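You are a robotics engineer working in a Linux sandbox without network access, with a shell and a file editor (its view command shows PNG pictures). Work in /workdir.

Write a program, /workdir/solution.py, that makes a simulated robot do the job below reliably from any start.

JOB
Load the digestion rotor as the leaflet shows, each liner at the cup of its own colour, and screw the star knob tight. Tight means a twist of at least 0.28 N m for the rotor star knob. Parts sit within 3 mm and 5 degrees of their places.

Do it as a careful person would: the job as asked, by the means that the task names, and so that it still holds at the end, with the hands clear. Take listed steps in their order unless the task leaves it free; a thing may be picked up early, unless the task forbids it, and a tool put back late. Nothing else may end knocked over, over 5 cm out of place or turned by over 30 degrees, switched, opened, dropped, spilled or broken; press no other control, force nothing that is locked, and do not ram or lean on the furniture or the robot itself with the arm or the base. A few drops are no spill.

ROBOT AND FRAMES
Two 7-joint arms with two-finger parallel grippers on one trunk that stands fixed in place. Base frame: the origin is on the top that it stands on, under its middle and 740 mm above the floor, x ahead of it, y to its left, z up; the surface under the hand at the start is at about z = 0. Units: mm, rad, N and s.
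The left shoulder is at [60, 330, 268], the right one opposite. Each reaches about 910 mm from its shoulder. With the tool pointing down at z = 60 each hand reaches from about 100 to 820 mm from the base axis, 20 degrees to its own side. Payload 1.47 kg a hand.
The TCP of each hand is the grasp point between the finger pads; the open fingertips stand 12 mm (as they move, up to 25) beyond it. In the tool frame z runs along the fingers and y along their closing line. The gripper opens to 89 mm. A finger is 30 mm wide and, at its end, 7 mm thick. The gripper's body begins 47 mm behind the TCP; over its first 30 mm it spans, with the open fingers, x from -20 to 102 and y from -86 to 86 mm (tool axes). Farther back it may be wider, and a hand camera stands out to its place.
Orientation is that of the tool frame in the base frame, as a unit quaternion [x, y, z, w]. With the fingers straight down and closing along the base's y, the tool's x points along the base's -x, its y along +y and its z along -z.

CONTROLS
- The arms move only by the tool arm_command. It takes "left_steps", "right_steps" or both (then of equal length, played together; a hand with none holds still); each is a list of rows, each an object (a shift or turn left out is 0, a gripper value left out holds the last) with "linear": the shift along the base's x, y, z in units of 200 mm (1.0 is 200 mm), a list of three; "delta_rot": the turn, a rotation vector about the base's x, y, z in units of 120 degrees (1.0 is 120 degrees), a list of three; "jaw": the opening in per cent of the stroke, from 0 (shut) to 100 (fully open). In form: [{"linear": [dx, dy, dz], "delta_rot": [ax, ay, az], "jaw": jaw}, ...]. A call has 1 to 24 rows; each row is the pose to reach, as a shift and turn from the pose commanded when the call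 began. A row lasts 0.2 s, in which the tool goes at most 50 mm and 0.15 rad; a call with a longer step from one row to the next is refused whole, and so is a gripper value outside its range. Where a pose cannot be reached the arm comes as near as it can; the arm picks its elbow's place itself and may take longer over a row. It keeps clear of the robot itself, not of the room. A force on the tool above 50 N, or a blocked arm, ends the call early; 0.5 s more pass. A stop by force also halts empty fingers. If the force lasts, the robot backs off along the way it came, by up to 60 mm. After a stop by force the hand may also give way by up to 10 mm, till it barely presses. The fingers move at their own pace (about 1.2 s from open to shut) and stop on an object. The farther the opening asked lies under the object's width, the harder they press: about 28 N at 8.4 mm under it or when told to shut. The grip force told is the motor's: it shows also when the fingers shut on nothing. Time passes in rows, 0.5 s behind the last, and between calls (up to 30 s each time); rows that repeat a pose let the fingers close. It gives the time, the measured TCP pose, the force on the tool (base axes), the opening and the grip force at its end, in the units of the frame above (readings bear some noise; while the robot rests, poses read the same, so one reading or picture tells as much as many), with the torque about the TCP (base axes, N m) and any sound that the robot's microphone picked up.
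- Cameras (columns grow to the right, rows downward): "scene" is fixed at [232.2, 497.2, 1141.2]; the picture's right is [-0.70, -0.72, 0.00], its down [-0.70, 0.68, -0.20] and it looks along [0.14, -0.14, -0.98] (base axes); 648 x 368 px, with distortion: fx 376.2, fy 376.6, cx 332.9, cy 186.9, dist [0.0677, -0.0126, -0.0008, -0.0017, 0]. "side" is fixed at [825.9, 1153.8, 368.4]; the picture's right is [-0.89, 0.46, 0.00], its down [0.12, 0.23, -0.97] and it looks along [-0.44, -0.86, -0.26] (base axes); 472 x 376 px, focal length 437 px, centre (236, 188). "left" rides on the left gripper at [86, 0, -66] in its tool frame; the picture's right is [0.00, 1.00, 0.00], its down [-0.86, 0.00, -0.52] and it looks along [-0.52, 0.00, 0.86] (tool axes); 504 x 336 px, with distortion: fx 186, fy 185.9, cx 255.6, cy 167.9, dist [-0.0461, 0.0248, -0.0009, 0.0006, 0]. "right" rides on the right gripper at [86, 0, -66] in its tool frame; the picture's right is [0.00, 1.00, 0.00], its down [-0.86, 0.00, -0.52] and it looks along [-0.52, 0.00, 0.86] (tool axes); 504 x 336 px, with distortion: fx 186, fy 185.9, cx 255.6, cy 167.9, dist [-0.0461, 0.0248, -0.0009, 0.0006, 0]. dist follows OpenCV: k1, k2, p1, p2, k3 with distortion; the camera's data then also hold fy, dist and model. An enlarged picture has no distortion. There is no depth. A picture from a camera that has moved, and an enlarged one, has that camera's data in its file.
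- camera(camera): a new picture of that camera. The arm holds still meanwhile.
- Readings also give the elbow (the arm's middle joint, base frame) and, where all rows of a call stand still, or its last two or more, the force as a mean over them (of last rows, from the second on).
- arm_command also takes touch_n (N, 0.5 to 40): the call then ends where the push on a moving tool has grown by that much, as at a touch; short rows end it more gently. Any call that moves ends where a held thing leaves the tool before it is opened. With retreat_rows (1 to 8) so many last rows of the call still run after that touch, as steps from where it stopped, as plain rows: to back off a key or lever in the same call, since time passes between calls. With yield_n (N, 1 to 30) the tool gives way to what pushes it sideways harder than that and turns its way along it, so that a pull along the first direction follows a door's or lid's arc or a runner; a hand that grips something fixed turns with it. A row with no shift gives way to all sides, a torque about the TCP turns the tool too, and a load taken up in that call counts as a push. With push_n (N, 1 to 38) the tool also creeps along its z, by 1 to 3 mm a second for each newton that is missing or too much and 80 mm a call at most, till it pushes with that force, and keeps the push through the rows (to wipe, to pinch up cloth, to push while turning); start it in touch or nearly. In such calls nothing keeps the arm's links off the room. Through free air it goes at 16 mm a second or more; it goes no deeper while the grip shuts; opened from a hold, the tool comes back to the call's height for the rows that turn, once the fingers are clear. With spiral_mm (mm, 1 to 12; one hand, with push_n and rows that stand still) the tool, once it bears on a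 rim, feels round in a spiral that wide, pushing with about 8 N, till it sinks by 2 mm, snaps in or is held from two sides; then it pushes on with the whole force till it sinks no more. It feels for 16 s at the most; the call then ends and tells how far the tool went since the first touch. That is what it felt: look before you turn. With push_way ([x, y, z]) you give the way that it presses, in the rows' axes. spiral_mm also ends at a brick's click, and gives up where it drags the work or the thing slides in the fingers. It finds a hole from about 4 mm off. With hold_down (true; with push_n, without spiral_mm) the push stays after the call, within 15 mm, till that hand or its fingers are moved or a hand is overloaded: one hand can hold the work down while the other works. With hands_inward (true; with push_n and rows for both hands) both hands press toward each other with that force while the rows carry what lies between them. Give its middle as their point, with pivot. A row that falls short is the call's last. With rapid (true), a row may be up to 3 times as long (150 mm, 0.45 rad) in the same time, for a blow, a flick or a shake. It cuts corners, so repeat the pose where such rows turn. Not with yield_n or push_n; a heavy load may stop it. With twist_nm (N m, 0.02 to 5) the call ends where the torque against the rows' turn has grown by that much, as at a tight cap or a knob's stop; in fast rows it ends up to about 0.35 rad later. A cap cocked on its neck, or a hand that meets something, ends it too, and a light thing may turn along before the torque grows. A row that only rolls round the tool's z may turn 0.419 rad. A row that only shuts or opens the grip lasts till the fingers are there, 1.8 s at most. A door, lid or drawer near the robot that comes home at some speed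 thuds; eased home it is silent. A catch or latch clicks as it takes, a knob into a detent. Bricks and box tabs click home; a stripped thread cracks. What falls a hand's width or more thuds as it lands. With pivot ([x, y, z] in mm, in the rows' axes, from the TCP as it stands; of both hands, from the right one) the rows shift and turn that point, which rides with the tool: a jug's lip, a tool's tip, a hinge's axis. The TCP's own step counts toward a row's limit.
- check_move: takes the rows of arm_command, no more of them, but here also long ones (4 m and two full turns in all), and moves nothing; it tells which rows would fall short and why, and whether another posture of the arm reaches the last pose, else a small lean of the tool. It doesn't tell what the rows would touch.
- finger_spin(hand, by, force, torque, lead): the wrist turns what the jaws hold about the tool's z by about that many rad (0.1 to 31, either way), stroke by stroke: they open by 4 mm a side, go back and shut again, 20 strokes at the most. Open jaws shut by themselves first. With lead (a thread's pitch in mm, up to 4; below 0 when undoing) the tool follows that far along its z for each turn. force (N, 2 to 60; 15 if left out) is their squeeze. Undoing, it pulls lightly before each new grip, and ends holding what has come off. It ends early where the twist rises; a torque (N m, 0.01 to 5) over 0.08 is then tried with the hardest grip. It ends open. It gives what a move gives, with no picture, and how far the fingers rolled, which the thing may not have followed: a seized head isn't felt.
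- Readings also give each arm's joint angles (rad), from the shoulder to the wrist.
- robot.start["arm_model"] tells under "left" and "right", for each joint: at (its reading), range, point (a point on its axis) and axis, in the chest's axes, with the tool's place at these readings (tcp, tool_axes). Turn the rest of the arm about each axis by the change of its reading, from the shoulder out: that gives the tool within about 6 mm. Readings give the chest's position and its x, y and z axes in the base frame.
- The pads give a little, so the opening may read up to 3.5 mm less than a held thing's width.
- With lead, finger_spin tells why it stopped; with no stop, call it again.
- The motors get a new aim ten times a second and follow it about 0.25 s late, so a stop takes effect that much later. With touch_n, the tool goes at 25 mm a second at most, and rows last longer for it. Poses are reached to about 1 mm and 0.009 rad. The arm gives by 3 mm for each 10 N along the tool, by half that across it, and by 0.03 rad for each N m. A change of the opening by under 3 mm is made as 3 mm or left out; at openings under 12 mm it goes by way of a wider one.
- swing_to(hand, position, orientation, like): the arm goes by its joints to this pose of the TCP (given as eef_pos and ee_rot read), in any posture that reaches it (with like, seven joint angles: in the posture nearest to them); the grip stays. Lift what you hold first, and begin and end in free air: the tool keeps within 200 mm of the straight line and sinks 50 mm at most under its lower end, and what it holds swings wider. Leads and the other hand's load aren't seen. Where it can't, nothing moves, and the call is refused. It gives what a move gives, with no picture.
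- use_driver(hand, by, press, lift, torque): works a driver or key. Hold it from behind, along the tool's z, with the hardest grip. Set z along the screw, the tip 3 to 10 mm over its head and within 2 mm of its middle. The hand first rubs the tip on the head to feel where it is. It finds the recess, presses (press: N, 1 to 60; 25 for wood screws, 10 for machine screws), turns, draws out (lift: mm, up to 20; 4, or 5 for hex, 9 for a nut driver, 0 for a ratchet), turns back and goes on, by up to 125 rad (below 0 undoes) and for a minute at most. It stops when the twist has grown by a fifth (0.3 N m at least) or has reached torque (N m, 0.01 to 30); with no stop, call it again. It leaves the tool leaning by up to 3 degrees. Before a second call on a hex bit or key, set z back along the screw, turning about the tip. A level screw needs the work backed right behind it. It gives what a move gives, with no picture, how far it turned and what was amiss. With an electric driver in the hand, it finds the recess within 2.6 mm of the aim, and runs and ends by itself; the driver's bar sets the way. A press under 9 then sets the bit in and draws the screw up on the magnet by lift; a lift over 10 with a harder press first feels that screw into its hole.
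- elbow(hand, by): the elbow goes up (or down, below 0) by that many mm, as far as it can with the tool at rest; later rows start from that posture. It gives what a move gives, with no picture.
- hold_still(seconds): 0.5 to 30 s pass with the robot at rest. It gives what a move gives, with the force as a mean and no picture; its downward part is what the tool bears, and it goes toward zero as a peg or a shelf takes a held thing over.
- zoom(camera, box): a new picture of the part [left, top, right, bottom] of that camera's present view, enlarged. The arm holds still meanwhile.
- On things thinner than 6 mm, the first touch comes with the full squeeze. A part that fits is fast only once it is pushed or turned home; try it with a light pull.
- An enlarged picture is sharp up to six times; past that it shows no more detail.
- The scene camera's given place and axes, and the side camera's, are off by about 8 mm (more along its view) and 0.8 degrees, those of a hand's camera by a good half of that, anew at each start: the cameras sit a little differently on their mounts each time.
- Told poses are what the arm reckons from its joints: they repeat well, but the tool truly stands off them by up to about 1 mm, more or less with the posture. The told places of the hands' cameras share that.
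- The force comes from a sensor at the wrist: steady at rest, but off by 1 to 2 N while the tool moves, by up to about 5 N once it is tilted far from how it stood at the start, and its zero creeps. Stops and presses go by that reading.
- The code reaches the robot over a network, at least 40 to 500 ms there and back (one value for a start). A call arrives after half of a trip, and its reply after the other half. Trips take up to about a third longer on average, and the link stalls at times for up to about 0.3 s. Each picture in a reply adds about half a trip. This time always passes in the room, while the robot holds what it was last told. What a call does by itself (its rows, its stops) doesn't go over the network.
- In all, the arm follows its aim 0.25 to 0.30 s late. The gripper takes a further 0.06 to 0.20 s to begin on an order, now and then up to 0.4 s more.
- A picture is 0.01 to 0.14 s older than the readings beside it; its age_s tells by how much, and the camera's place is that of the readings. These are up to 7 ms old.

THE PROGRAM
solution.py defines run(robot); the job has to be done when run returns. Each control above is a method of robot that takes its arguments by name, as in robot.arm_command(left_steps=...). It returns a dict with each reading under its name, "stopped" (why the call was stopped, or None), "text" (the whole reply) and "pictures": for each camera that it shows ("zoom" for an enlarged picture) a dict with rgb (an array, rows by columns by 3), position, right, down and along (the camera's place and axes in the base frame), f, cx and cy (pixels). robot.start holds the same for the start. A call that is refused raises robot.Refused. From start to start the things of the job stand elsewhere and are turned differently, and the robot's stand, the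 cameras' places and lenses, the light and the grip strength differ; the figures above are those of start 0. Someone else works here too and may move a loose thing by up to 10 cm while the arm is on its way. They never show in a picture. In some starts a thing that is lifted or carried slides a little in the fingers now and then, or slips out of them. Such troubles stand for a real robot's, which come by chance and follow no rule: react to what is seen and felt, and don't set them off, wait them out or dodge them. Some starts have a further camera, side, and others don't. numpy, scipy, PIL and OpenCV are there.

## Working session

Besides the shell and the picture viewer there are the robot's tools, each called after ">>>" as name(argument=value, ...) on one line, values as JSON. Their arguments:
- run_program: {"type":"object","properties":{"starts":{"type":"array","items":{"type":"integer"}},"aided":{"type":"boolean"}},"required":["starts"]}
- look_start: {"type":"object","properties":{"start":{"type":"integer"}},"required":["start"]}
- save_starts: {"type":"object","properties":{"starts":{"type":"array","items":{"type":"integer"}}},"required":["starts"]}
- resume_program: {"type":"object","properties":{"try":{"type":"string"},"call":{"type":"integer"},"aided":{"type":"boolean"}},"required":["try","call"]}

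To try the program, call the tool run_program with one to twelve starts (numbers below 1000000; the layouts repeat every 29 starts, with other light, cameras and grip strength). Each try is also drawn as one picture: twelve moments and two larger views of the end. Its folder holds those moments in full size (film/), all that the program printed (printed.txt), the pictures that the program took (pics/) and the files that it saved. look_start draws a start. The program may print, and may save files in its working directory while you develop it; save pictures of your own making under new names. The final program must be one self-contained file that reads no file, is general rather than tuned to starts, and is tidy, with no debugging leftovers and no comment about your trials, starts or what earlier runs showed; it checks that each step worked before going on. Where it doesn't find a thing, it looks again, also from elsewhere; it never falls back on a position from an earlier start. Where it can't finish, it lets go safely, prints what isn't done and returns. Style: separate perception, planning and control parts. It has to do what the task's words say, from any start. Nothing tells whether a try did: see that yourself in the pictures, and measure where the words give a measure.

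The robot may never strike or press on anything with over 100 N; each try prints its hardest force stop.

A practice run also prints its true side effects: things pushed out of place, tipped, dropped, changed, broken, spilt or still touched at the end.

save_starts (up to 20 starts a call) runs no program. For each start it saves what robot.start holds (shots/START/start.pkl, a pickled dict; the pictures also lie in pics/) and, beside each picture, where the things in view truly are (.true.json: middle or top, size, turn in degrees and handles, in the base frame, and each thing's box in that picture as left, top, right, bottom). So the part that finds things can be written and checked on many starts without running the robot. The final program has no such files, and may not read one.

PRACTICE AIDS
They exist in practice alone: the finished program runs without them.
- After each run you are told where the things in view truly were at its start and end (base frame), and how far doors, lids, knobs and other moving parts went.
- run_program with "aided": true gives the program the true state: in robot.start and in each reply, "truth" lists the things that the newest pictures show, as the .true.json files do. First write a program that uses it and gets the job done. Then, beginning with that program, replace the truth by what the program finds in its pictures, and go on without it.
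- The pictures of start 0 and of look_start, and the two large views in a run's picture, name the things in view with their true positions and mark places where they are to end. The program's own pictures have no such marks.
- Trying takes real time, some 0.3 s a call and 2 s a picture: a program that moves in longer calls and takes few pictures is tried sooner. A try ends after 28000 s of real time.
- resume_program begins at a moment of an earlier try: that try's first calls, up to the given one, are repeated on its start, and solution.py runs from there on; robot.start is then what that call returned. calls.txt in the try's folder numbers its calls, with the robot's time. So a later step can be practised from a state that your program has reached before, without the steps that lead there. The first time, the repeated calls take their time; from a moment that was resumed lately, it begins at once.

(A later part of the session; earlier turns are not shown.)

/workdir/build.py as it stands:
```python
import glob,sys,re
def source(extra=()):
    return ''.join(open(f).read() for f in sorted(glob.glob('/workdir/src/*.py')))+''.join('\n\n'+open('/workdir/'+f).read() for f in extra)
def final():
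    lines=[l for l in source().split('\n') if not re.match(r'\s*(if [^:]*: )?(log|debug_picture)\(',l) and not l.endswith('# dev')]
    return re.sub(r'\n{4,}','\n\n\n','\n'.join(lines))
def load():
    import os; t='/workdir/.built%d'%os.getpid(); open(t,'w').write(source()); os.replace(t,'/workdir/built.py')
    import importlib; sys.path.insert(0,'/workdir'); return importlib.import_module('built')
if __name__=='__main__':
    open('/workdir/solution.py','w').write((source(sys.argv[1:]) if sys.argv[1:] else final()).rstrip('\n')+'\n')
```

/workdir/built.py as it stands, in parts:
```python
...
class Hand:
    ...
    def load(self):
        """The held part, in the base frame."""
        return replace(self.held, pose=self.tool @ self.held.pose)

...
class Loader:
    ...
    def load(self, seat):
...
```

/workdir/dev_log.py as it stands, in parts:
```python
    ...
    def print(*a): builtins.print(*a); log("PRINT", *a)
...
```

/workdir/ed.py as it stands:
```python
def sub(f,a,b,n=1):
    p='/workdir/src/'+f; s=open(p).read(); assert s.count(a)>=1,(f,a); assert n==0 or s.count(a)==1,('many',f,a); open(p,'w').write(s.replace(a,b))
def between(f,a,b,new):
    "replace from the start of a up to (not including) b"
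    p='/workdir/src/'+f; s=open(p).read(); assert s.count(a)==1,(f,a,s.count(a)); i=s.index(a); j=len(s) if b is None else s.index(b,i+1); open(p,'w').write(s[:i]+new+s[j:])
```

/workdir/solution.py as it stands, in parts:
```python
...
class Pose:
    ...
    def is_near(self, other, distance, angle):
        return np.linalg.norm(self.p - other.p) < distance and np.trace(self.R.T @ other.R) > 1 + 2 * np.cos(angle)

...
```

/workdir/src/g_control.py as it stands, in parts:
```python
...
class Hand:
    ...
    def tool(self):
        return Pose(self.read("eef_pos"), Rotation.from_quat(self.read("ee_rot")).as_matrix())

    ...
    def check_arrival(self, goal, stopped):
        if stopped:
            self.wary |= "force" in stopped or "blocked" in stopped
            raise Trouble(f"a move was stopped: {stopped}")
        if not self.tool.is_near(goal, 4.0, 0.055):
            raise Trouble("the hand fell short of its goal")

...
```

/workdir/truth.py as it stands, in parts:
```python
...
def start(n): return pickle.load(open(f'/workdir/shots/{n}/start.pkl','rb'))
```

```bash
cd /workdir && cat src/e_planning.py
```

```text
# ======================================================================================
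# Planning
# ======================================================================================

DOWN = np.diag([1.0, -1.0, -1.0])   # the tool with its fingers straight down and its camera toward +x
FULL_GAP = 88.8
OVER_PARTS = 122.0                  # a height that clears every part standing on the table
OVER_ROTOR = SPINDLE_TOP + 15
MOST_ROLL = 2.4                     # of the wrist, either way from having the camera outward
PICK_SPARE, RELEASE_SPARE = 14.0, 9.0   # by how much the fingers open wider than a part
KNOB_STEP = KNOB.period / 2             # grips this far apart each have one pad on a lobe and one across two
LEANS = (0, 10, -10, 20, -20, 30, -30, 40)  # degrees
ANY_TURN, QUARTER_TURNS = np.arange(36) * np.pi / 18, np.arange(4) * np.pi / 2
MOST_LEAN = np.radians(77)


@dataclass(frozen=True)
class Grip:
    """Where a kind of part is gripped: from above when it stands, across its body when it has fallen."""
    width: float
    depths: tuple     # of the fingertips under the part's top: a deep, secure one, then any that needs less room
    girth: float      # the width of its body
    stations: tuple   # heights in the part at which its body may be gripped, the best first


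GRIPS = {SLEEVE: Grip(40.0, (44.0, 18.0), 40.0, (42, 56, 28, 70, 14, 80, 4)),
         LINER: Grip(32.0, (42.0, 17.0), 32.0, (66, 82, 52, 96, 36, 20, 6)),
         LID: Grip(18.0, (13.0,), 36.0, (10.5,)),
         CROSS: Grip(48.0, (18.0,), 48.0, (23,)),
         KNOB: Grip(42.0, (17.0,), 42.0, (12,))}


# ---- The shapes of the robot and the room ---------------------------------------------

def tool_turn(yaw, lean=0.0):
    """The tool with its camera toward `yaw` and its fingertips leaning away from the camera."""
    return turn(yaw) @ DOWN @ spin([0.0, -lean, 0.0])


def fingertip(gap):
    """How far the fingertips stand beyond the TCP."""
    return np.sqrt(59 ** 2 - (gap / 2 - 7.5) ** 2) - 34


def box_skin(step, *ranges):
    """Points on the faces of a box."""
    axes = [np.linspace(low, high, max(int(np.ceil((high - low) / step)), 1) + 1) for low, high in ranges]
    points = np.array(list(itertools.product(*axes)))
    return points[np.any(np.isclose(points[..., None], np.array(ranges)), axis=(1, 2))]


@lru_cache
def hand_skin(gap):
    """Points on the hand and its camera, in the tool frame."""
    tip, inner = fingertip(gap), gap / 2
    link_y, link_z = 52 + 0.39 * gap, -39 - 0.31 * gap
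    finger = np.vstack([box_skin(11, (-16, 16), (inner, inner + 7), (tip - 9, tip)),
                        box_skin(11, (-16, 16), (inner, inner + 14), (tip - 40, tip - 9)),
                        *(box_skin(16, (-16, 16), (y - 8, y), (z - 20, z))
                          for y, z in np.linspace((inner + 17, tip - 42), (link_y, link_z), 4))])
    return np.vstack([finger, finger * [1, -1, 1],
                      box_skin(14, (-27, 27), (-51, 51), (-70, -47)), box_skin(19, (-37, 37), (-51, 51), (-155, -70)),
                      box_skin(12, (-55, -37), (-17, 17), (-120, -84)), box_skin(14, (75, 108), (-14, 14), (-100, -64)),
                      box_skin(14, (50, 75), (-14, 14), (-125, -90))])


def fingers(tool, gap):
    """The fingers as a thing that hides others from the hand's camera."""
    tip = fingertip(gap)
    pads = [(x, side * (gap / 2 + 6), 7.0, tip - 40, tip + 1) for x in (-11, 0, 11) for side in (-1, 1)]
    links = [(x, side * (gap / 2 + y), 14.0, -70, tip - z)
             for x in (-6, 6) for side in (-1, 1) for y, z in ((13, 30), (30, 50))]
    return Thing(Kind("fingers", tuple(pads + links)), tool)


def rod(start, end, radius):
    axis = np.asarray(end, float) - start
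    length = np.linalg.norm(axis)
    return Thing(Kind("rod", ((0, 0, radius, -0.6 * radius, length + 0.6 * radius),)),
                 Pose(np.asarray(start, float), turn_between(UP, axis / length)))


MAST = [Thing(Kind("mast", ((0, 0, 47.0, 0, 87.0),) + tuple((x, y, 18.0, 85.0, 106.0) for x in range(-105, 57, 20)
                                                            for y in (-12, 12))), Pose.standing(0, 0)),
        rod((-5, 0, 105), (-190, 0, 815), 19.0)]


@dataclass
class Room:
    """What is in an arm's way: things, the leaflet (known to within `doubt`) and the walls behind and beside it."""
    things: list
    leaflet: Pose
    doubt: float = 0.0

    def without(self, *things):
        return replace(self, things=[thing for thing in self.things if thing not in things])

    def cleared(self, spot, *kinds):
        """The room without the things of these kinds that stand at a spot."""
        return self.without(*(thing for thing in self.things
                              if thing.kind in kinds and level_distance(thing.pose.p, spot) < 10))

    def behind_leaflet(self, points):
        """The distance of points from the leaflet and the walls."""
        across, back, up = np.moveaxis((points - self.leaflet.p) @ self.leaflet.R, -1, 0)
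        stand = np.maximum(np.maximum(np.abs(across) - LEAFLET_WIDTH / 2, up - LEAFLET_LENGTH * np.cos(LEAFLET_LEAN)),
                           up * np.sin(LEAFLET_LEAN) - back * np.cos(LEAFLET_LEAN))
        return np.min([stand, WALL_BEHIND_LEAFLET - back, WALL_LEFT_OF_LEAFLET + across], axis=0) - self.doubt

    def distance(self, points, horizon=120.0):
        """The distance of points from the nearest obstacle, exact up to `horizon`."""
        distance = self.behind_leaflet(points)
        for thing in self.things:
            centre, radius = thing.ball
            near = ((points - centre) ** 2).sum(-1) < (radius + horizon) ** 2
            distance[near] = np.minimum(distance[near], distance_to(thing, points[near]))
        return distance

    def in_front(self, points, eye):
        """Whether points can be seen from `eye` past the leaflet."""
        return self.behind_leaflet(np.linspace(points, eye, 16)).min(0) > -self.doubt

    def could_stand(self, spots):
        """Whether a part's middle could be over these spots of the table."""
        return self.distance(spots * [1, 1, 0] + 6 * UP, 30.0) > 8


class Linkage:
    """An arm in the posture that keeps its elbow up, in the upright plane through its wrist."""
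    FOREARM_KINK = 0.222
    WRIST_SPAN = 144.0, 636.0   # least and greatest distance from the shoulder
    COLUMN_RADIUS = 68.0        # the robot keeps its hand out of a column this wide,
    FOOT = 11.0, 96.0           # which at the foot reaches farther ahead by this much, up to this height
    KEEP_OUT = 62.0             # and it keeps its two arms this far apart
    ELBOW_RADIUS = 105.0        # the joint's housing and the forearm's kink stand out this far
    ELBOW_STRAY = 130.0         # in rows, the elbow may drift out of its plane by this much

    def __init__(self, model, chest):
        joints, tool = chest.place(model["point"]), chest.place(model["tcp"])
        self.shoulder = joints[1]
        self.upper, self.fore = np.linalg.norm(joints[3] - joints[1]), np.linalg.norm(joints[5] - joints[3])
        self.back = (tool - joints[5]) @ chest.R @ model["tool_axes"][2]
        self.aside = np.sqrt(np.sum((tool - joints[5]) ** 2) - self.back ** 2)
        self.sense = np.sign(model["axis"][0][2])

    def posture(self, p, R, most_roll=MOST_ROLL):
        """For tool poses: the arm's bends (shoulder, elbow, wrist, behind the tool), and its slack in mm."""
        along = R[..., 2]
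        hub = p - self.back * along
        forearm = toward(heading(hub - self.shoulder))
        for _ in range(3):
            outward = unit(forearm - along * (forearm * along).sum(-1, keepdims=True))
            wrist = hub - self.aside * outward
            ray = wrist - self.shoulder
            span, radius, level = np.linalg.norm(ray, axis=-1), level_distance(ray, 0), toward(heading(ray))
            cosine = (self.upper ** 2 + span ** 2 - self.fore ** 2) / (2 * self.upper * span)
            rise = (np.arctan2(ray[..., 2], radius) + np.arccos(np.clip(cosine, -1, 1)))[..., None]
            elbow = self.shoulder + self.upper * (level * np.cos(rise) + UP * np.sin(rise))
            drop = np.arcsin(unit(wrist - elbow)[..., 2:]) - self.FOREARM_KINK
            forearm = level * np.cos(drop) + UP * np.sin(drop)
        bend = -(along * (UP * np.cos(drop) - level * np.sin(drop))).sum(-1)
        roll = np.arccos(np.clip((R[..., 0] * outward).sum(-1), -1, 1))
        slack = np.min([span - self.WRIST_SPAN[0], self.WRIST_SPAN[1] - span,
                        level_distance(hub, self.shoulder) - self.aside - 45,
                        200 * (bend - 0.25), 200 * (most_roll - roll), 200 * (2.9 - np.abs(heading(ray)))], axis=0)
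        return np.stack([np.broadcast_to(self.shoulder, p.shape), elbow, wrist, hub], axis=-2), slack

    def roll(self, tool):
        return wrap(heading(tool.R[:, 0]) - heading(tool.p - self.shoulder))

    def rough_joints(self, tool, joints):
        """Joint angles that lead to this posture, with the wrist rolled the short way from where `joints` have it."""
        roll = joints[6] + wrap(-self.sense * self.roll(tool) - joints[6])
        return np.array([self.sense * heading(tool.p - self.shoulder), 0.0, 0.0, 2.0, 0.0, 1.3, roll])

    def shape(self, tool, elbow=None, spare=KEEP_OUT):
        """The whole arm as things, thicker by `spare`."""
        shoulder, planned, wrist, hub = self.posture(tool.p, tool.R)[0]
        elbow = planned if elbow is None else elbow
        links = [(shoulder * [1, 1, 0] + 28 * UP, shoulder, 52.0), (shoulder, elbow, 65.0), (elbow, wrist, 65.0),
                 (wrist, hub, 55.0), (hub, tool.p, 55.0), (*tool.place([[0, -60, -60], [0, 60, -60]]), 45.0),
                 (*tool.place([[0, 0, -95], [85, 0, -85]]), 38.0)]
        return [rod(start, end, radius + spare) for start, end, radius in links]

    def margins(self, room, tools, skin):
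        """For each tool pose, how far the arm and `skin` keep from the room and the table; and the arm's slack.

        The fingertips may come down to the table.
        """
        p, R = stacked(tools)
        bends, slack = self.posture(p, R)
        links = np.concatenate([bends, (p - 155 * R[..., 2])[:, None]], axis=1)
        links = np.linspace(links[:, :-1], links[:, 1:], 8, axis=2)
        arm = (np.minimum(room.distance(links), links[..., 2]) - np.array([60, 58, 48, 45])[:, None]).min((1, 2))
        elbow = room.distance(bends[:, 1], 150.0) - self.ELBOW_RADIUS
        points = skin @ R.transpose(0, 2, 1) + p[:, None]
        column = np.hypot(level_distance(points, self.shoulder), np.maximum(points[..., 2] - self.shoulder[2], 0))
        foot = np.maximum(level_distance(points, self.shoulder + [self.FOOT[0], 0, 0]) - self.COLUMN_RADIUS,
                          points[..., 2] - self.FOOT[1])
        hand = np.min([room.distance(points, 45.0), column - self.COLUMN_RADIUS, foot], axis=(0, 2))
        return np.min([arm, elbow, hand, points[:, skin[:, 2] < -25, 2].min(1)], axis=0), slack

    def is_cramped(self, room, tools):
        """Whether at one of these tool poses a drifting elbow could touch something."""
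        reach = self.ELBOW_RADIUS + self.ELBOW_STRAY
        return room.distance(self.posture(*stacked(tools))[0][:, 1], reach).min() < reach


# ---- Where to grip, and where to look from --------------------------------------------

def grip_pose(kind, yaw, lean, depth, cornered=1.0):
    """The tool in a part's own frame, gripping it. A leaning pad takes the part more or less near its lower corner."""
    R, aside = tool_turn(yaw, lean), 18 * lean * cornered
    contact = np.array([aside, 0.0, fingertip(GRIPS[kind].width)])
    corner_drop = (16 - abs(aside)) * np.sin(abs(lean))
    return Pose((kind.height - depth + corner_drop) * UP - R @ contact, R)


def best_descents(arm, room, tools, gap, rise, penalties=0.0):
    """Tool poses that the hand can come straight down to from `rise` above: (worth, pose), best first."""
    p, R = stacked(tools)
    slack = np.min([arm.posture(p + height * UP, R)[1] for height in np.linspace(0, rise, 4)], axis=0)
    ranked = []
    for tool, spare, penalty in zip(tools, slack, np.broadcast_to(penalties, len(tools))):
        if spare > 0:
            heights = np.linspace(0, rise, int(rise / 35) + 2)
            margin = arm.margins(room, [tool.raised(height) for height in heights], hand_skin(gap))[0].min()
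            if margin > 1:
                worth = np.interp(margin, (1, 3.5, 5, 14), (-15, 0, 5, 14)) + np.interp(spare, (0, 6, 30), (-6, 0.6, 3))
                ranked.append((worth - 1.5 * abs(arm.roll(tool)) - penalty, tool))
    return sorted(ranked, key=lambda item: -item[0])


def pick_poses(arm, room, part, lean, depth, rise=OVER_PARTS):
    """Tool poses with this lean that grip a standing part from above: (worth, pose), best first."""
    yaws = KNOB_STEP * (np.arange(10) + 0.5) if part.kind is KNOB else np.arange(24) * np.pi / 12
    upright = Pose.standing(*part.pose.p, yaw=part.pose.yaw)
    corners = [1.0] if abs(lean) < 0.3 else [1.0, 0.55, 0.1] if part.kind.long else [1.0, 0.55]
    grips = list(itertools.product(yaws, corners))
    tools = [upright @ grip_pose(part.kind, yaw, lean, depth, cornered) for yaw, cornered in grips]
    penalties = [6 * (1 - cornered) for _, cornered in grips]
    return best_descents(arm, room.without(part), tools, GRIPS[part.kind].width + PICK_SPARE, rise, penalties)


def put_poses(arm, room, hold, gap, place, turns, rise, view=None):
    """Tool poses that set a held part (at `hold` in the tool frame) at `place`, the camera toward `view` if given."""
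    tools = [place @ Pose.standing(0, 0, yaw=yaw) @ hold.inverse() for yaw in turns]
    askew = 0.0 if view is None else np.abs(wrap(np.array([tool.yaw for tool in tools]) - view))
    return best_descents(arm, room, tools, gap, rise, 6 * np.maximum(askew - 1.3, 0))


def held_by(tool, part):
    """A part in the frame of a tool that grips it. The pads square a tube up between them."""
    held = carried(tool.inverse(), [part])[0].facing(-UP)
    axis = held.pose.R[:, 2]
    return held.turned(turn_between(axis, unit(axis * [1, 0, 1]))) if part.kind.long else held


def rests_of(held, gap):
    """Ways to leave a held part on the table at the origin, the most upright first: (the part's tilt, tool pose)."""
    skin, closing = hand_skin(gap), held.pose.R[1]

    def rest(R):
        """The tool with the part turned like this, and how far over the table the part is let go."""
        part = Thing(held.kind, Pose(np.zeros(3), R))
        tool = part.pose @ held.pose.inverse()
        lowest = min(part.lowest, (tool.place(skin)[:, 2] - np.where(skin[:, 2] < -25, 6.0, 1.0)).min())
        return tool.raised(-lowest), part.lowest - lowest

    if abs(closing[2]) > 0.35:   # held askew, it can only be left as it is
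        yield Pose(np.zeros(3), DOWN @ held.pose.R).tilt, rest(DOWN @ held.pose.R)[0]
        return
    for tilt in np.radians((0, 90) if held.kind.long else range(0, 121, 12)):
        for side in (1, -1):
            tool, drop = rest(spin([0.0, side * tilt, 0.0]) @ turn(np.pi / 2 - heading(closing)))
            if -tool.R[2, 2] > np.cos(MOST_LEAN) and drop < (0.1 if held.kind.long else 8.0):
                yield tilt, tool
                break


def within_reach(arm, rest, spots):
    """Whether the arm can set a part down in this way at some of the spots."""
    turns = np.array([turn(yaw) for yaw in ANY_TURN[::2]])
    p = np.array(spots)[:, None] + turns @ rest.p
    R = np.broadcast_to(turns @ rest.R, p.shape + (3,))
    return (np.minimum(arm.posture(p, R)[1], arm.posture(p + OVER_PARTS * UP, R)[1]) > 5).sum() > 6


def body_grips(part, yaws):
    """Tool poses that grip a fallen part's body with the closing line level, each with a penalty."""
    grip = GRIPS[part.kind]
    for yaw, lean, station, bite in itertools.product(yaws, np.radians(range(-60, 46, 15)), grip.stations, (13.5, 7.5)):
        contact, R = part.pose.place(station * UP), tool_turn(yaw, lean)
        drop = min(bite, contact[2] - 2.5)   # of the pads' lowest corner under the contact
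        aside = (16 - 0.75 * drop) * np.clip(lean / 0.8, -1, 1)
        behind = (drop - (16 - abs(aside)) * np.sin(abs(lean))) / np.cos(lean)
        tool = Pose(contact - R @ [aside, 0.0, fingertip(grip.girth) - behind], R)
        yield tool, 4 * lean ** 2 + grip.stations.index(station) + 3 * (bite < 10)


def righting_poses(arm, room, part, spare, spots):
    """Grips on a fallen part as (worth, pose), best first. The more upright it can be left at the spots, the better.

    A tube that is hemmed in is taken a little askew, and a small part from any side, just to get it into the open.
    """
    def descents(yaws, offsets=(0.0,)):
        tools, penalties = zip(*((tool.shifted(offset * toward(tool.yaw)), penalty + 0.5 * abs(offset))
                                 for tool, penalty in body_grips(part, yaws) for offset in offsets))
        options = best_descents(arm, room.without(part), tools, girth + spare, OVER_PARTS, penalties)
        return [option for option in options if distance_to(part, option[1].place(hand_skin(girth + 6))).min() > 1.5]

    girth, slope, ranked = GRIPS[part.kind].girth, np.sin(part.pose.tilt), []
    square = heading(part.pose.R[:, 2]) + np.array([0, np.pi])
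    grips = descents(square if slope > 0.1 else ANY_TURN[::3])
    if not grips and part.kind.long and slope > 0.1:
        askew = np.arcsin(min(0.22 / slope, 1.0)) * np.array([[-1.0], [-0.5], [0.5], [1.0]])
        grips = [(worth - 20, tool) for worth, tool in descents((square + askew).ravel())]
    for worth, tool in grips:
        rests = ((tilt, rest) for tilt, rest in rests_of(held_by(tool, part), girth + RELEASE_SPARE)
                 if within_reach(arm, rest, spots))
        ranked += [(worth - 25 * tilt - 6 * (1 + rest.R[2, 2]), tool) for tilt, rest in itertools.islice(rests, 1)]
    if not ranked and part.kind.small:
        return [(worth - 70, tool) for worth, tool in descents(ANY_TURN[::2], (0.0, -9.0, 9.0))]
    return sorted(ranked, key=lambda item: -item[0])


def free_turns(arm, room, tool):
    """How far the hand on the knob can turn back and on, as whole numbers of steps (back first)."""
    limits = []
    for way in (1, -1):
        tools = [Pose(tool.p, turn(way * half * KNOB_STEP / 2) @ tool.R) for half in range(1, 17)]
        margin, slack = arm.margins(room, tools, hand_skin(GRIPS[KNOB].width + PICK_SPARE))
        limits.append(way * (int(np.argmin(np.append((margin > 6) & (slack > 0), False))) // 2))
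    return limits


# ---- Ways through the air -------------------------------------------------------------

def polar(arm, tool):
    """A tool pose as heading, radius, height, roll and tilt (two numbers) about the arm's column."""
    angle, roll = heading(tool.p - arm.shoulder), arm.roll(tool)
    tilt = Rotation.from_matrix(turn(-angle - roll) @ tool.R @ DOWN).as_rotvec()
    return np.array([angle, level_distance(tool.p, arm.shoulder), tool.p[2], roll, *tilt])


def from_polar(arm, x):
    return Pose(arm.shoulder * [1, 1, 0] + x[1] * toward(x[0]) + x[2] * UP, turn(x[0] + x[3]) @ spin(x[4:]) @ DOWN)


def polar_leg(arm, start, end):
    """Tool poses a row apart from one polar pose to another."""
    change = end - start
    length = np.linalg.norm([change[0] * max(start[1], end[1]), change[1], change[2]])
    angle = abs(change[0] + change[3]) + np.linalg.norm(change[4:])
    count = int(np.ceil(max(length / 40, angle / 0.135)))
    return [from_polar(arm, start + change * step / count) for step in range(1, count + 1)]


def detours(a, b):
    """Lists of stops that lead from one polar pose to another, the plainest first."""
    def by_way_of(radii, lift, slant=0.0):
        stops = [a + slant * (b - a), b + slant * (a - b)]
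        for stop, radius in zip(stops, radii):
            stop[1:3] = radius, max(a[2], b[2]) + lift
        return [a, *stops, b]

    yield [a, b]
    for lift, bulge, slant in sorted(itertools.product((0, 40, 90, 160), (0, 70, -70, 150, -150), (0.0, 0.25)),
                                     key=lambda detour: detour[0] + abs(detour[1]) + 100 * detour[2]):
        yield by_way_of((a[1] + bulge, b[1] + bulge), lift, slant)
    for lift, radius in itertools.product((0, 70, 150), (min(a[1], b[1]), 350, 230)):
        yield by_way_of((radius, radius), lift)


def plan_way(arm, room, start, goal, skin, roll=None):
    """Legs of tool poses from start to goal that keep clear of the room, or None.

    If no plain way is free, the hand leaves or comes in along its own axis.
    """
    def slack(tools):
        """On the way, the wrist's roll only goes from what it is to what it is to be."""
        return arm.posture(*stacked(tools), most_roll=np.inf)[1].min()

    def clearest(ways):
        best, best_cost = None, np.inf
        for stops in ways:
            legs = [leg for leg in (polar_leg(arm, *pair) for pair in zip(stops, stops[1:])) if leg]
            tools = [tool for leg in legs for tool in leg]
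            if not tools:
                return []
            if slack(tools) < min(slack([start, goal]), 0) - 5:
                continue
            margin = arm.margins(room, tools, skin)[0]
            gone = np.array([[np.linalg.norm(tool.p - end.p) for end in (start, goal)] for tool in tools])
            wanted = np.minimum((margins - 2 + 0.15 * gone).min(1), 22.0)
            cost = np.maximum(wanted - margin, 0).max()
            if cost < best_cost and margin.min() > min(*margins, 10.0) - 3:
                best, best_cost = legs, cost
            if best_cost == 0:
                break
        return best

    a, b = polar(arm, start), polar(arm, goal)
    behind_a, behind_b = (polar(arm, end.shifted(-150 * end.R[:, 2])) for end in (start, goal))
    if roll is not None:
        a[3] = roll + wrap(a[3] - roll)
    behind_a[3], behind_b[3] = a[3] + wrap(behind_a[3] - a[3]), b[3] + wrap(behind_b[3] - b[3])
    margins = arm.margins(room, [start, goal], skin)[0]
    legs = clearest(detours(a, b))
    if legs is None:
        legs = clearest([a, *stops, b] for ends in ((behind_a, b), (a, behind_b)) for stops in detours(*ends))
    return legs


def parking_poses(arm, room, work):
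    """Poses for an idle arm that it can swing to from the last spot of the work, the farthest from them all first."""
    angles = np.radians(np.arange(-160, 161, 10))
    home = np.abs(angles - heading(work[-1] - arm.shoulder)).argmin()
    found = []
    for radius, height in ((190, 550), (260, 470), (260, 550), (330, 470), (330, 550), (450, 420), (450, 500)):
        tools = [from_polar(arm, np.array([angle, radius, height, 0, 0, 0, 0])) for angle in angles]
        margin, slack = arm.margins(room, tools, hand_skin(FULL_GAP))
        free = (margin > 20) & (slack > 0)
        for i, tool in enumerate(tools):
            if free[min(i, home):max(i, home) + 1].all():
                bends = np.vstack([arm.posture(tool.p, tool.R)[0][1:], tool.place([100, 0, 0])])
                distances = level_distance(bends[:, None], work).min(1)
                apart = min(distances.min() + 0.2 * distances.mean(), 650)
                found.append((apart + 0.2 * height - 0.1 * radius - 2 * abs(angles[i] - angles[home]), tool))
    return [tool for _, tool in sorted(found, key=lambda item: -item[0])]


def viewing_pose(arm, room, spot, height, roll, skin):
    """A free pose with this roll, as nearly at `height` over the spot as may be; or None."""
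    angle, radius = heading(spot - arm.shoulder), level_distance(spot, arm.shoulder)
    changes = sorted(itertools.product((0, 40, -40, 90, -90, -160, -240), (0, 50, 100)), key=lambda c: abs(c[0]) + c[1])
    for outward, upward in changes:
        tool = from_polar(arm, np.array([angle, radius + outward, height + upward, roll, 0, 0, 0]))
        margin, slack = arm.margins(room, [tool], skin)
        if margin[0] > 20 and slack[0] > 0:
            return tool
    return None
```

```bash
cd /workdir && ls shots | head -50 | tr '\n' ' '; cat > t_fk.py <<'EOF'
import pickle, numpy as np, sys
from scipy.spatial.transform import Rotation as Rot
import glob
s = pickle.load(open(sorted(glob.glob('shots/*/start.pkl'))[0],'rb'))
def fk(side, q):
    m = s['arm_model'][side]
    P = np.array(m['point'],float); A=np.array(m['axis'],float); at=np.array(m['at'])
    p=np.array(m['tcp'],float); R=np.array(m['tool_axes'],float).T
    for i in range(6,-1,-1):
        r=Rot.from_rotvec(A[i]*(q[i]-at[i])).as_matrix()
        p=P[i]+r@(p-P[i]); R=r@R
    return p+np.array(s['chest position']),R
run,a,b=sys.argv[1],int(sys.argv[2]),int(sys.argv[3])
np.set_printoptions(precision=2,suppress=True)
for line in open(run+'/joints.txt'):
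    v=list(map(float,line.split()))
    if a<=v[0]<=b:
        for side,q in (('left',v[1:8]),('right',v[8:15])):
            p,R=fk(side,q)
            print(int(v[0]),side,p,'z',R[:,2].round(3),'yaw %.3f'%np.arctan2(R[1,0],R[0,0]),end=' | ')
        print()
EOF
python3 t_fk.py runs/084_start373 388 398; python3 t_fk.py runs/084_start374 437 447
```

```text
0 1 10 1010 1014 1016 1020 1021 1025 1029 1036 1039 1043 1045 1049 1050 1054 1058 1065 1068 1074 1097 11 1103 12 13 14 15 152 153 16 161 17 18 19 2 20 2000 2001 2002 2003 2004 2005 2006 2007 2008 2009 2010 2011 2012 389 left [363.17 159.3  203.16] z [-0.01  0.   -1.  ] yaw -0.250 | 389 right [ 246.54 -296.57  549.77] z [-0. -0. -1.] yaw 0.174 | 
390 left [364.68 159.54 189.97] z [-0.01 -0.01 -1.  ] yaw -0.248 | 390 right [ 246.54 -296.57  549.77] z [-0. -0. -1.] yaw 0.174 | 
391 left [365.01 159.19 189.24] z [-0.    0.01 -1.  ] yaw -2.762 | 391 right [ 246.54 -296.57  549.77] z [-0. -0. -1.] yaw 0.174 | 
392 left [365.33 159.02 189.65] z [-0.    0.01 -1.  ] yaw -2.762 | 392 right [ 246.54 -296.57  549.77] z [-0. -0. -1.] yaw 0.174 | 
393 left [362.9  159.83 256.46] z [-0.    0.01 -1.  ] yaw -2.762 | 393 right [ 246.54 -296.57  549.77] z [-0. -0. -1.] yaw 0.174 | 
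394 left [363.11 159.7  256.53] z [-0.    0.01 -1.  ] yaw -2.762 | 394 right [ 246.54 -296.57  549.77] z [-0. -0. -1.] yaw 0.174 | 
398 left [362.85 159.84 256.11] z [-0.    0.01 -1.  ] yaw -2.762 | 398 right [ 246.54 -296.57  549.77] z [-0. -0. -1.] yaw 0.174 | 
438 left [348.13 206.54 203.07] z [-0.01  0.   -1.  ] yaw 0.016 | 438 right [ 238.69 -265.5   549.16] z [-0.  0. -1.] yaw 0.345 | 
439 left [347.78 205.63 189.84] z [-0.01  0.   -1.  ] yaw 0.015 | 439 right [ 238.69 -265.5   549.16] z [-0.  0. -1.] yaw 0.345 | 
440 left [347.35 206.43 189.1 ] z [ 0.01  0.   -1.  ] yaw -2.498 | 440 right [ 238.69 -265.5   549.16] z [-0.  0. -1.] yaw 0.345 | 
441 left [347.04 205.91 188.8 ] z [ 0.01  0.   -1.  ] yaw -2.500 | 441 right [ 238.69 -265.5   549.16] z [-0.  0. -1.] yaw 0.345 | 
442 left [346.61 208.57 256.33] z [ 0.02  0.   -1.  ] yaw -2.498 | 442 right [ 238.69 -265.5   549.16] z [-0.  0. -1.] yaw 0.345 | 
443 left [346.61 208.58 256.04] z [ 0.01  0.   -1.  ] yaw -2.498 | 443 right [ 238.69 -265.5   549.16] z [-0.  0. -1.] yaw 0.345 | 
447 left [346.61 208.58 256.04] z [ 0.01  0.   -1.  ] yaw -2.498 | 447 right [ 238.69 -265.5   549.16] z [-0.  0. -1.] yaw 0.345 | 
```

```bash
cd /workdir && grep -h "  tight" runs/08[024]_start*/log.txt | cut -c1-200; grep -A40 "wrench" runs/084_start372/log.txt | cut -c1-220 | tail -32; ls runs/084_start372 | grep -v "^[dh][0-9]"
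```

```text
446   tight 0.45 25 1.22 [0.53 3.5 ] [0.31 0.33 0.34 0.28 0.29 0.33 0.42 0.33 0.5  0.46 0.38 0.49 0.49 0.53]
431   tight 0.49 25 0.74 [0.62 2.6 ] [0.29 0.31 0.31 0.35 0.22 0.26 0.31 0.33 0.34 0.48 0.53 0.5  0.6  0.62]
481   tight 0.47 31 1.95 [0.57 4.6 ] [0.27 0.32 0.31 0.22 0.44 0.22 0.24 0.22 0.52 0.33 0.45 0.6  0.59 0.57]
434   tight 0.46 26 1.33 [0.54 3.7 ] [0.26 0.35 0.35 0.38 0.36 0.33 0.41 0.39 0.42 0.52 0.44 0.39 0.51 0.54]
579   tight 0.46 32 4.00 [ 0.5 -0.1] [0.18 0.29 0.41 0.22 0.35 0.47 0.29 0.48 0.35 0.4  0.44 0.48 0.55 0.5 ]
479   tight 0.44 45 4.00 [ 0.33 -0.1 ] [0.45 0.47 0.39 0.42 0.26 0.36 0.37 0.28 0.37 0.19 0.31 0.39 0.38 0.33]
445   tight 0.45 28 2.65 [0.55 1.7 ] [0.19 0.26 0.29 0.28 0.26 0.33 0.4  0.37 0.32 0.5  0.52 0.42 0.49 0.55]
438   tight 0.47 23 1.33 [0.59 2.3 ] [0.28 0.26 0.24 0.23 0.3  0.26 0.38 0.44 0.35 0.39 0.44 0.53 0.54 0.59]
475   tight 0.46 28 0.68 [0.57 2.9 ] [0.26 0.26 0.32 0.26 0.19 0.41 0.42 0.21 0.33 0.43 0.52 0.56 0.6  0.57]
632   tight 0.46 25 2.25 [0.54 0.2 ] [0.17 0.29 0.27 0.24 0.33 0.36 0.4  0.45 0.46 0.44 0.4  0.42 0.51 0.54]
474   tight 0.45 32 4.00 [0.45 0.6 ] [0.34 0.23 0.33 0.27 0.27 0.37 0.36 0.38 0.48 0.47 0.43 0.49 0.46 0.45]
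448   tight 0.51 25 0.56 [0.65 3.2 ] [0.24 0.27 0.32 0.33 0.33 0.22 0.19 0.36 0.28 0.49 0.55 0.6  0.61 0.65]
483   tight 0.48 27 1.86 [0.67 3.7 ] [0.27 0.37 0.4  0.42 0.38 0.38 0.38 0.38 0.33 0.46 0.48 0.58 0.48 0.67]
439   tight 0.46 23 3.04 [0.54 0.6 ] [0.32 0.27 0.3  0.28 0.32 0.38 0.32 0.4  0.42 0.45 0.44 0.46 0.53 0.54]
472   tight 0.50 26 3.87 [0.64 3.3 ] [0.17 0.36 0.36 0.3  0.45 0.13 0.18 0.51 0.33 0.37 0.53 0.54 0.61 0.64]
452   tight 0.45 22 1.61 [0.48 3.1 ] [0.1  0.29 0.05 0.14 0.34 0.29 0.25 0.39 0.41 0.42 0.43 0.54 0.51 0.48]
451   tight 0.46 21 1.43 [0.49 2.3 ] [0.23 0.25 0.3  0.34 0.32 0.38 0.43 0.4  0.46 0.47 0.5  0.39 0.49 0.49]
460   tight 0.46 27 1.42 [0.48 3.5 ] [0.22 0.21 0.16 0.24 0.37 0.36 0.35 0.28 0.48 0.39 0.47 0.57 0.58 0.48]
487   tight 0.45 31 2.13 [0.66 1.  ] [0.18 0.23 0.41 0.45 0.31 0.4  0.49 0.26 0.36 0.41 0.58 0.42 0.49 0.66]
457   tight 0.48 26 1.94 [0.67 2.3 ] [0.31 0.27 0.34 0.4  0.32 0.28 0.28 0.27 0.46 0.42 0.43 0.53 0.6  0.67]
440   tight 0.46 25 0.88 [0.6 3. ] [0.19 0.26 0.28 0.25 0.3  0.32 0.4  0.37 0.4  0.42 0.37 0.52 0.56 0.6 ]
501   tight 0.45 25 0.72 [0.52 3.  ] [0.23 0.26 0.27 0.28 0.25 0.27 0.29 0.35 0.34 0.48 0.5  0.5  0.49 0.52]
449   tight 0.48 26 0.87 [0.58 2.5 ] [0.25 0.31 0.25 0.24 0.29 0.41 0.34 0.21 0.44 0.44 0.49 0.55 0.63 0.58]
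464   tight 0.45 23 0.80 [0.52 4.4 ] [0.28 0.3  0.29 0.36 0.32 0.19 0.21 0.38 0.37 0.38 0.54 0.45 0.53 0.52]
435   tight 0.45 23 2.01 [0.42 0.6 ] [0.22 0.24 0.33 0.24 0.37 0.43 0.35 0.47 0.44 0.45 0.39 0.53 0.48 0.42]
480   tight 0.49 32 3.58 [0.65 2.8 ] [0.22 0.21 0.1  0.37 0.39 0.19 0.33 0.33 0.56 0.54 0.45 0.43 0.45 0.65]
478   tight 0.46 30 2.20 [ 0.64 -0.2 ] [0.23 0.17 0.38 0.37 0.41 0.26 0.48 0.57 0.53 0.3  0.49 0.41 0.27 0.64]
525   tight 0.46 28 2.21 [0.61 0.7 ] [0.25 0.18 0.39 0.36 0.44 0.41 0.39 0.35 0.26 0.36 0.47 0.61 0.59 0.61]
442   tight 0.45 25 2.44 [0.52 0.3 ] [0.15 0.27 0.19 0.26 0.3  0.3  0.36 0.35 0.44 0.42 0.38 0.45 0.59 0.52]
437   tight 0.47 24 1.71 [ 0.5 -0.4] [0.33 0.34 0.13 0.42 0.28 0.31 0.28 0.32 0.3  0.58 0.46 0.63 0.5  0.5 ]
445   tight 0.46 25 0.83 [0.47 3.7 ] [0.23 0.27 0.29 0.34 0.34 0.3  0.43 0.38 0.43 0.43 0.36 0.53 0.59 0.47]
470   tight 0.47 24 0.91 [0.6 2.7] [0.2  0.23 0.24 0.27 0.34 0.37 0.36 0.36 0.42 0.48 0.38 0.54 0.53 0.6 ]
573   tight 0.48 26 2.07 [0.6 2.9] [0.29 0.35 0.19 0.35 0.34 0.26 0.32 0.35 0.39 0.46 0.48 0.52 0.58 0.6 ]
440   tight 0.48 26 1.11 [0.59 2.6 ] [0.26 0.21 0.17 0.36 0.14 0.39 0.34 0.47 0.46 0.46 0.31 0.52 0.56 0.59]
467   tight 0.48 27 3.80 [0.64 3.  ] [0.14 0.01 0.21 0.19 0.33 0.08 0.15 0.42 0.5  0.54 0.35 0.41 0.48 0.64]
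411 gripped 42.20 25.2 [-2.4 -1.  -0.4]
412   turned 4.40 4.40 2.10 [-0.45 -0.75  0.09] 42.20 [-3.2 -1.8  1.1] [-0.06  0.25  0.03] [0.03 2.  ]
416 gripped 42.20 24.8 [ 0.1  0.  -0.5]
417   turned 4.39 4.40 3.15 [ 0.25 -0.15  0.44] 42.20 [-0.1  0.  -0.5] [ 0.03  0.04 -0.02] [-0.01  0.2 ]
421 gripped 42.20 24.9 [ 0.8  0.2 -0.3]
422   turned 4.40 4.39 4.20 [-0.25 -0.45  0.28] 42.20 [ 0.  -0.4 -0.8] [0.04 0.   0.01] [ 0.02 -0.3 ]
426 gripped 42.20 25.2 [-0.5 -0.4 -0.2]
427   turned 4.40 4.40 5.25 [ 0.25 -0.05  0.44] 42.20 [ 0.4 -0.4 -0.8] [0.02 0.04 0.02] [ 0.02 -0.2 ]
431 gripped 42.20 24.5 [ 0.2 -0.3 -0.3]
432   turned 4.40 4.39 6.30 [ 0.45 -0.15  0.98] 41.40 [-1.9 -1.2 -0.2] [-0.12 -0.23 -0.03] [-0.03  0.5 ]
436 gripped 42.20 24.4 [-0.3  0.1 -0.6]
437   turned 2.42 2.42 6.88 [ 0.35 -0.75 -0.14] 42.20 [ 1.1 -3.2 -0.6] [-0.36 -0.08  0.04] [0.05 0.  ]
438   turned 1.98 1.98 7.35 [-0.75 -0.65 -0.17] 41.40 [-0.5 -1.7  1.2] [0.08 0.27 0.04] [0.05 1.8 ]
442 gripped 41.40 24.6 [-3.  -0.7  0.4]
443   turned 2.42 2.42 7.93 [-0.15 -0.35 -0.09] 41.40 [-4.1 -0.3  1. ] [-0.23  0.02  0.03] [0.04 1.6 ]
444     [call 444 arm_command] stopped in row 16 (left hand): the torque grew by the amount asked; the commanded pose is now the measured one 
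444 TEXT stopped in row 16 (left hand): the torque grew by the amount asked; the commanded pose is now the measured one
444   turned 1.98 1.43 8.27 [-0.25 -0.25 -0.05] 41.40 [-0.7  0.7 -0.3] [-0.29 -0.04 -0.01] [0.  0.3]
448 gripped 41.40 24.9 [-5.3  1.4  2.7]
480   tight 0.49 32 3.58 [0.65 2.8 ] [0.22 0.21 0.1  0.37 0.39 0.19 0.33 0.33 0.56 0.54 0.45 0.43 0.45 0.65]
483 knob off axis [ -0.     0.01 152.45]
483 measure knob 0.83 [-0.03  0.33 -8.19] 152.49 0.31
483    pic 103
483   coloured True
483 PRINT The rotor is loaded and the knob tightened to 0.49 N m.
486 swung left [-0.21 -0.62  0.    2.27  0.01  1.49  1.25] [0.13 0.63 0.18]
487 swung left [-0.75 -0.5   0.02  2.09  0.01  1.54  1.  ] [ 0.63 -0.51 -0.4 ]
488 swung left [-1.26 -0.38  0.01  1.91  0.01  1.6   0.75] [-0.02 -0.57 -0.37]
489 swung left [-1.7  -0.24 -0.04  1.7  -0.01  1.69  0.52] [ 1.13 -1.04 -0.75]
490 swung left [-2.19 -0.09 -0.08  1.45 -0.01  1.79  0.26] [ 0.57 -0.37  0.08]
491 swung left [-2.42  0.1  -0.42  1.11  0.04  1.93 -0.03] [0.66 1.19 0.3 ]
491 arrived left [-2.42  0.1  -0.42  1.11  0.04  1.93 -0.03] 
calls.txt
film
film.png
joints.txt
log.txt
pics
printed.txt
solution.py
```

View /workdir/runs/084_start372/film.png

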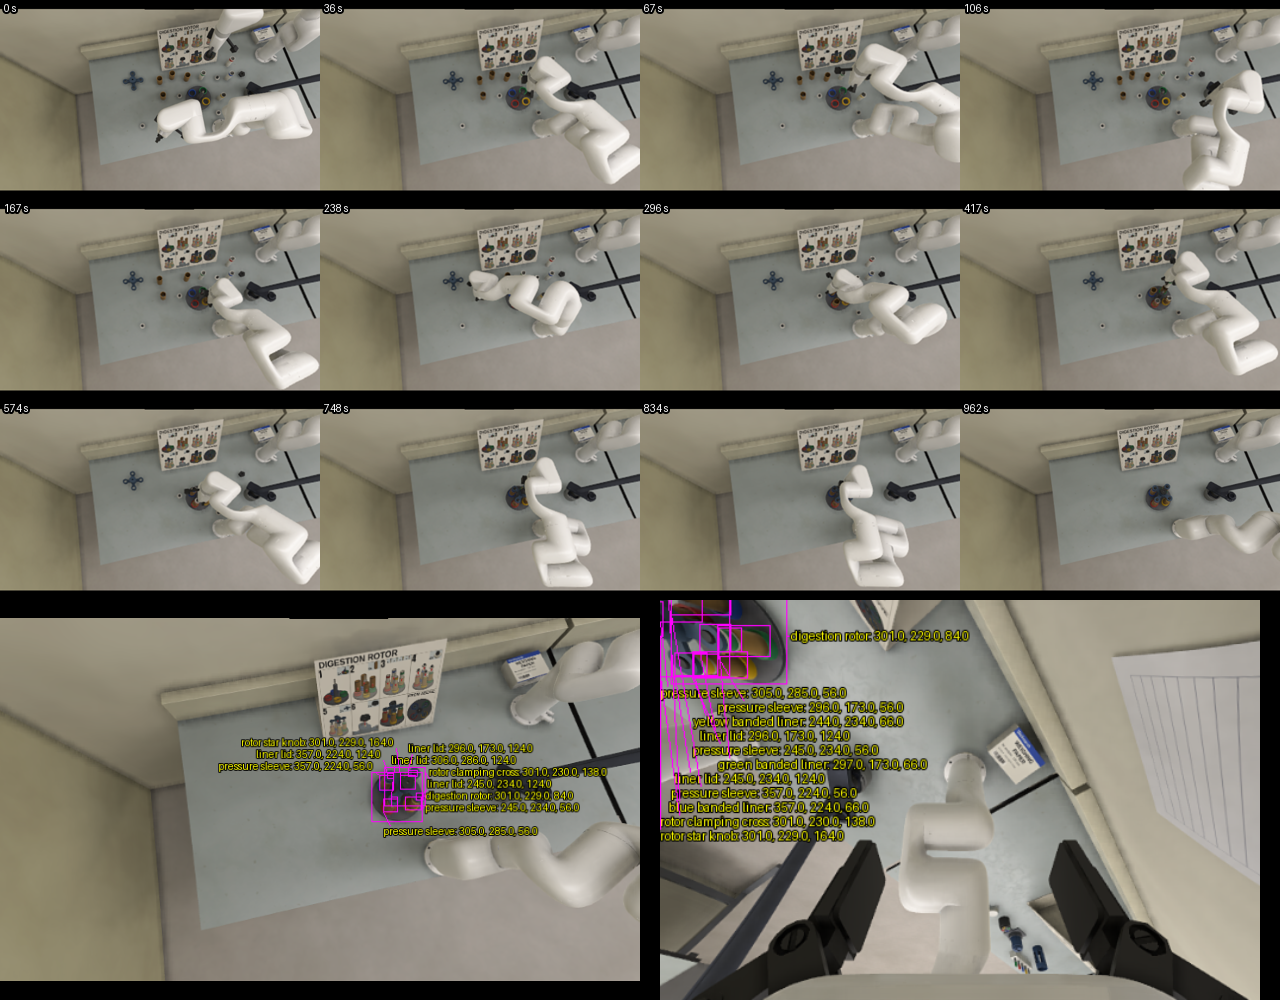

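```bash
cd /workdir && python3 - <<'EOF'
from ed import *
sub('g_control.py', 'if not self.tool.is_near(goal, 4.0, 0.055):', 'if not self.tool.is_near(goal, 5.0, 0.055):')
EOF
python3 build.py && awk 'length>120' solution.py; python3 lint.py; diff solution.py final_v4.py; cp solution.py final_v5.py; cp -r src src_bak18; grep -n "log(\|debug\|open(\|pickle\|import " solution.py; wc solution.py
```

```text
unused []
undefined []
1588c1588
<         if not self.tool.is_near(goal, 5.0, 0.055):
---
>         if not self.tool.is_near(goal, 4.0, 0.055):
6:import itertools
7:from collections import Counter
8:from contextlib import contextmanager, suppress
9:from copy import copy
10:from dataclasses import dataclass, replace
11:from functools import lru_cache
13:import cv2
14:import numpy as np
15:from scipy.optimize import linear_sum_assignment, minimize
16:from scipy.spatial.transform import Rotation
304:            self._maps[key] = np.log(blurred + 20)
  2665  15875 132172 solution.py
```

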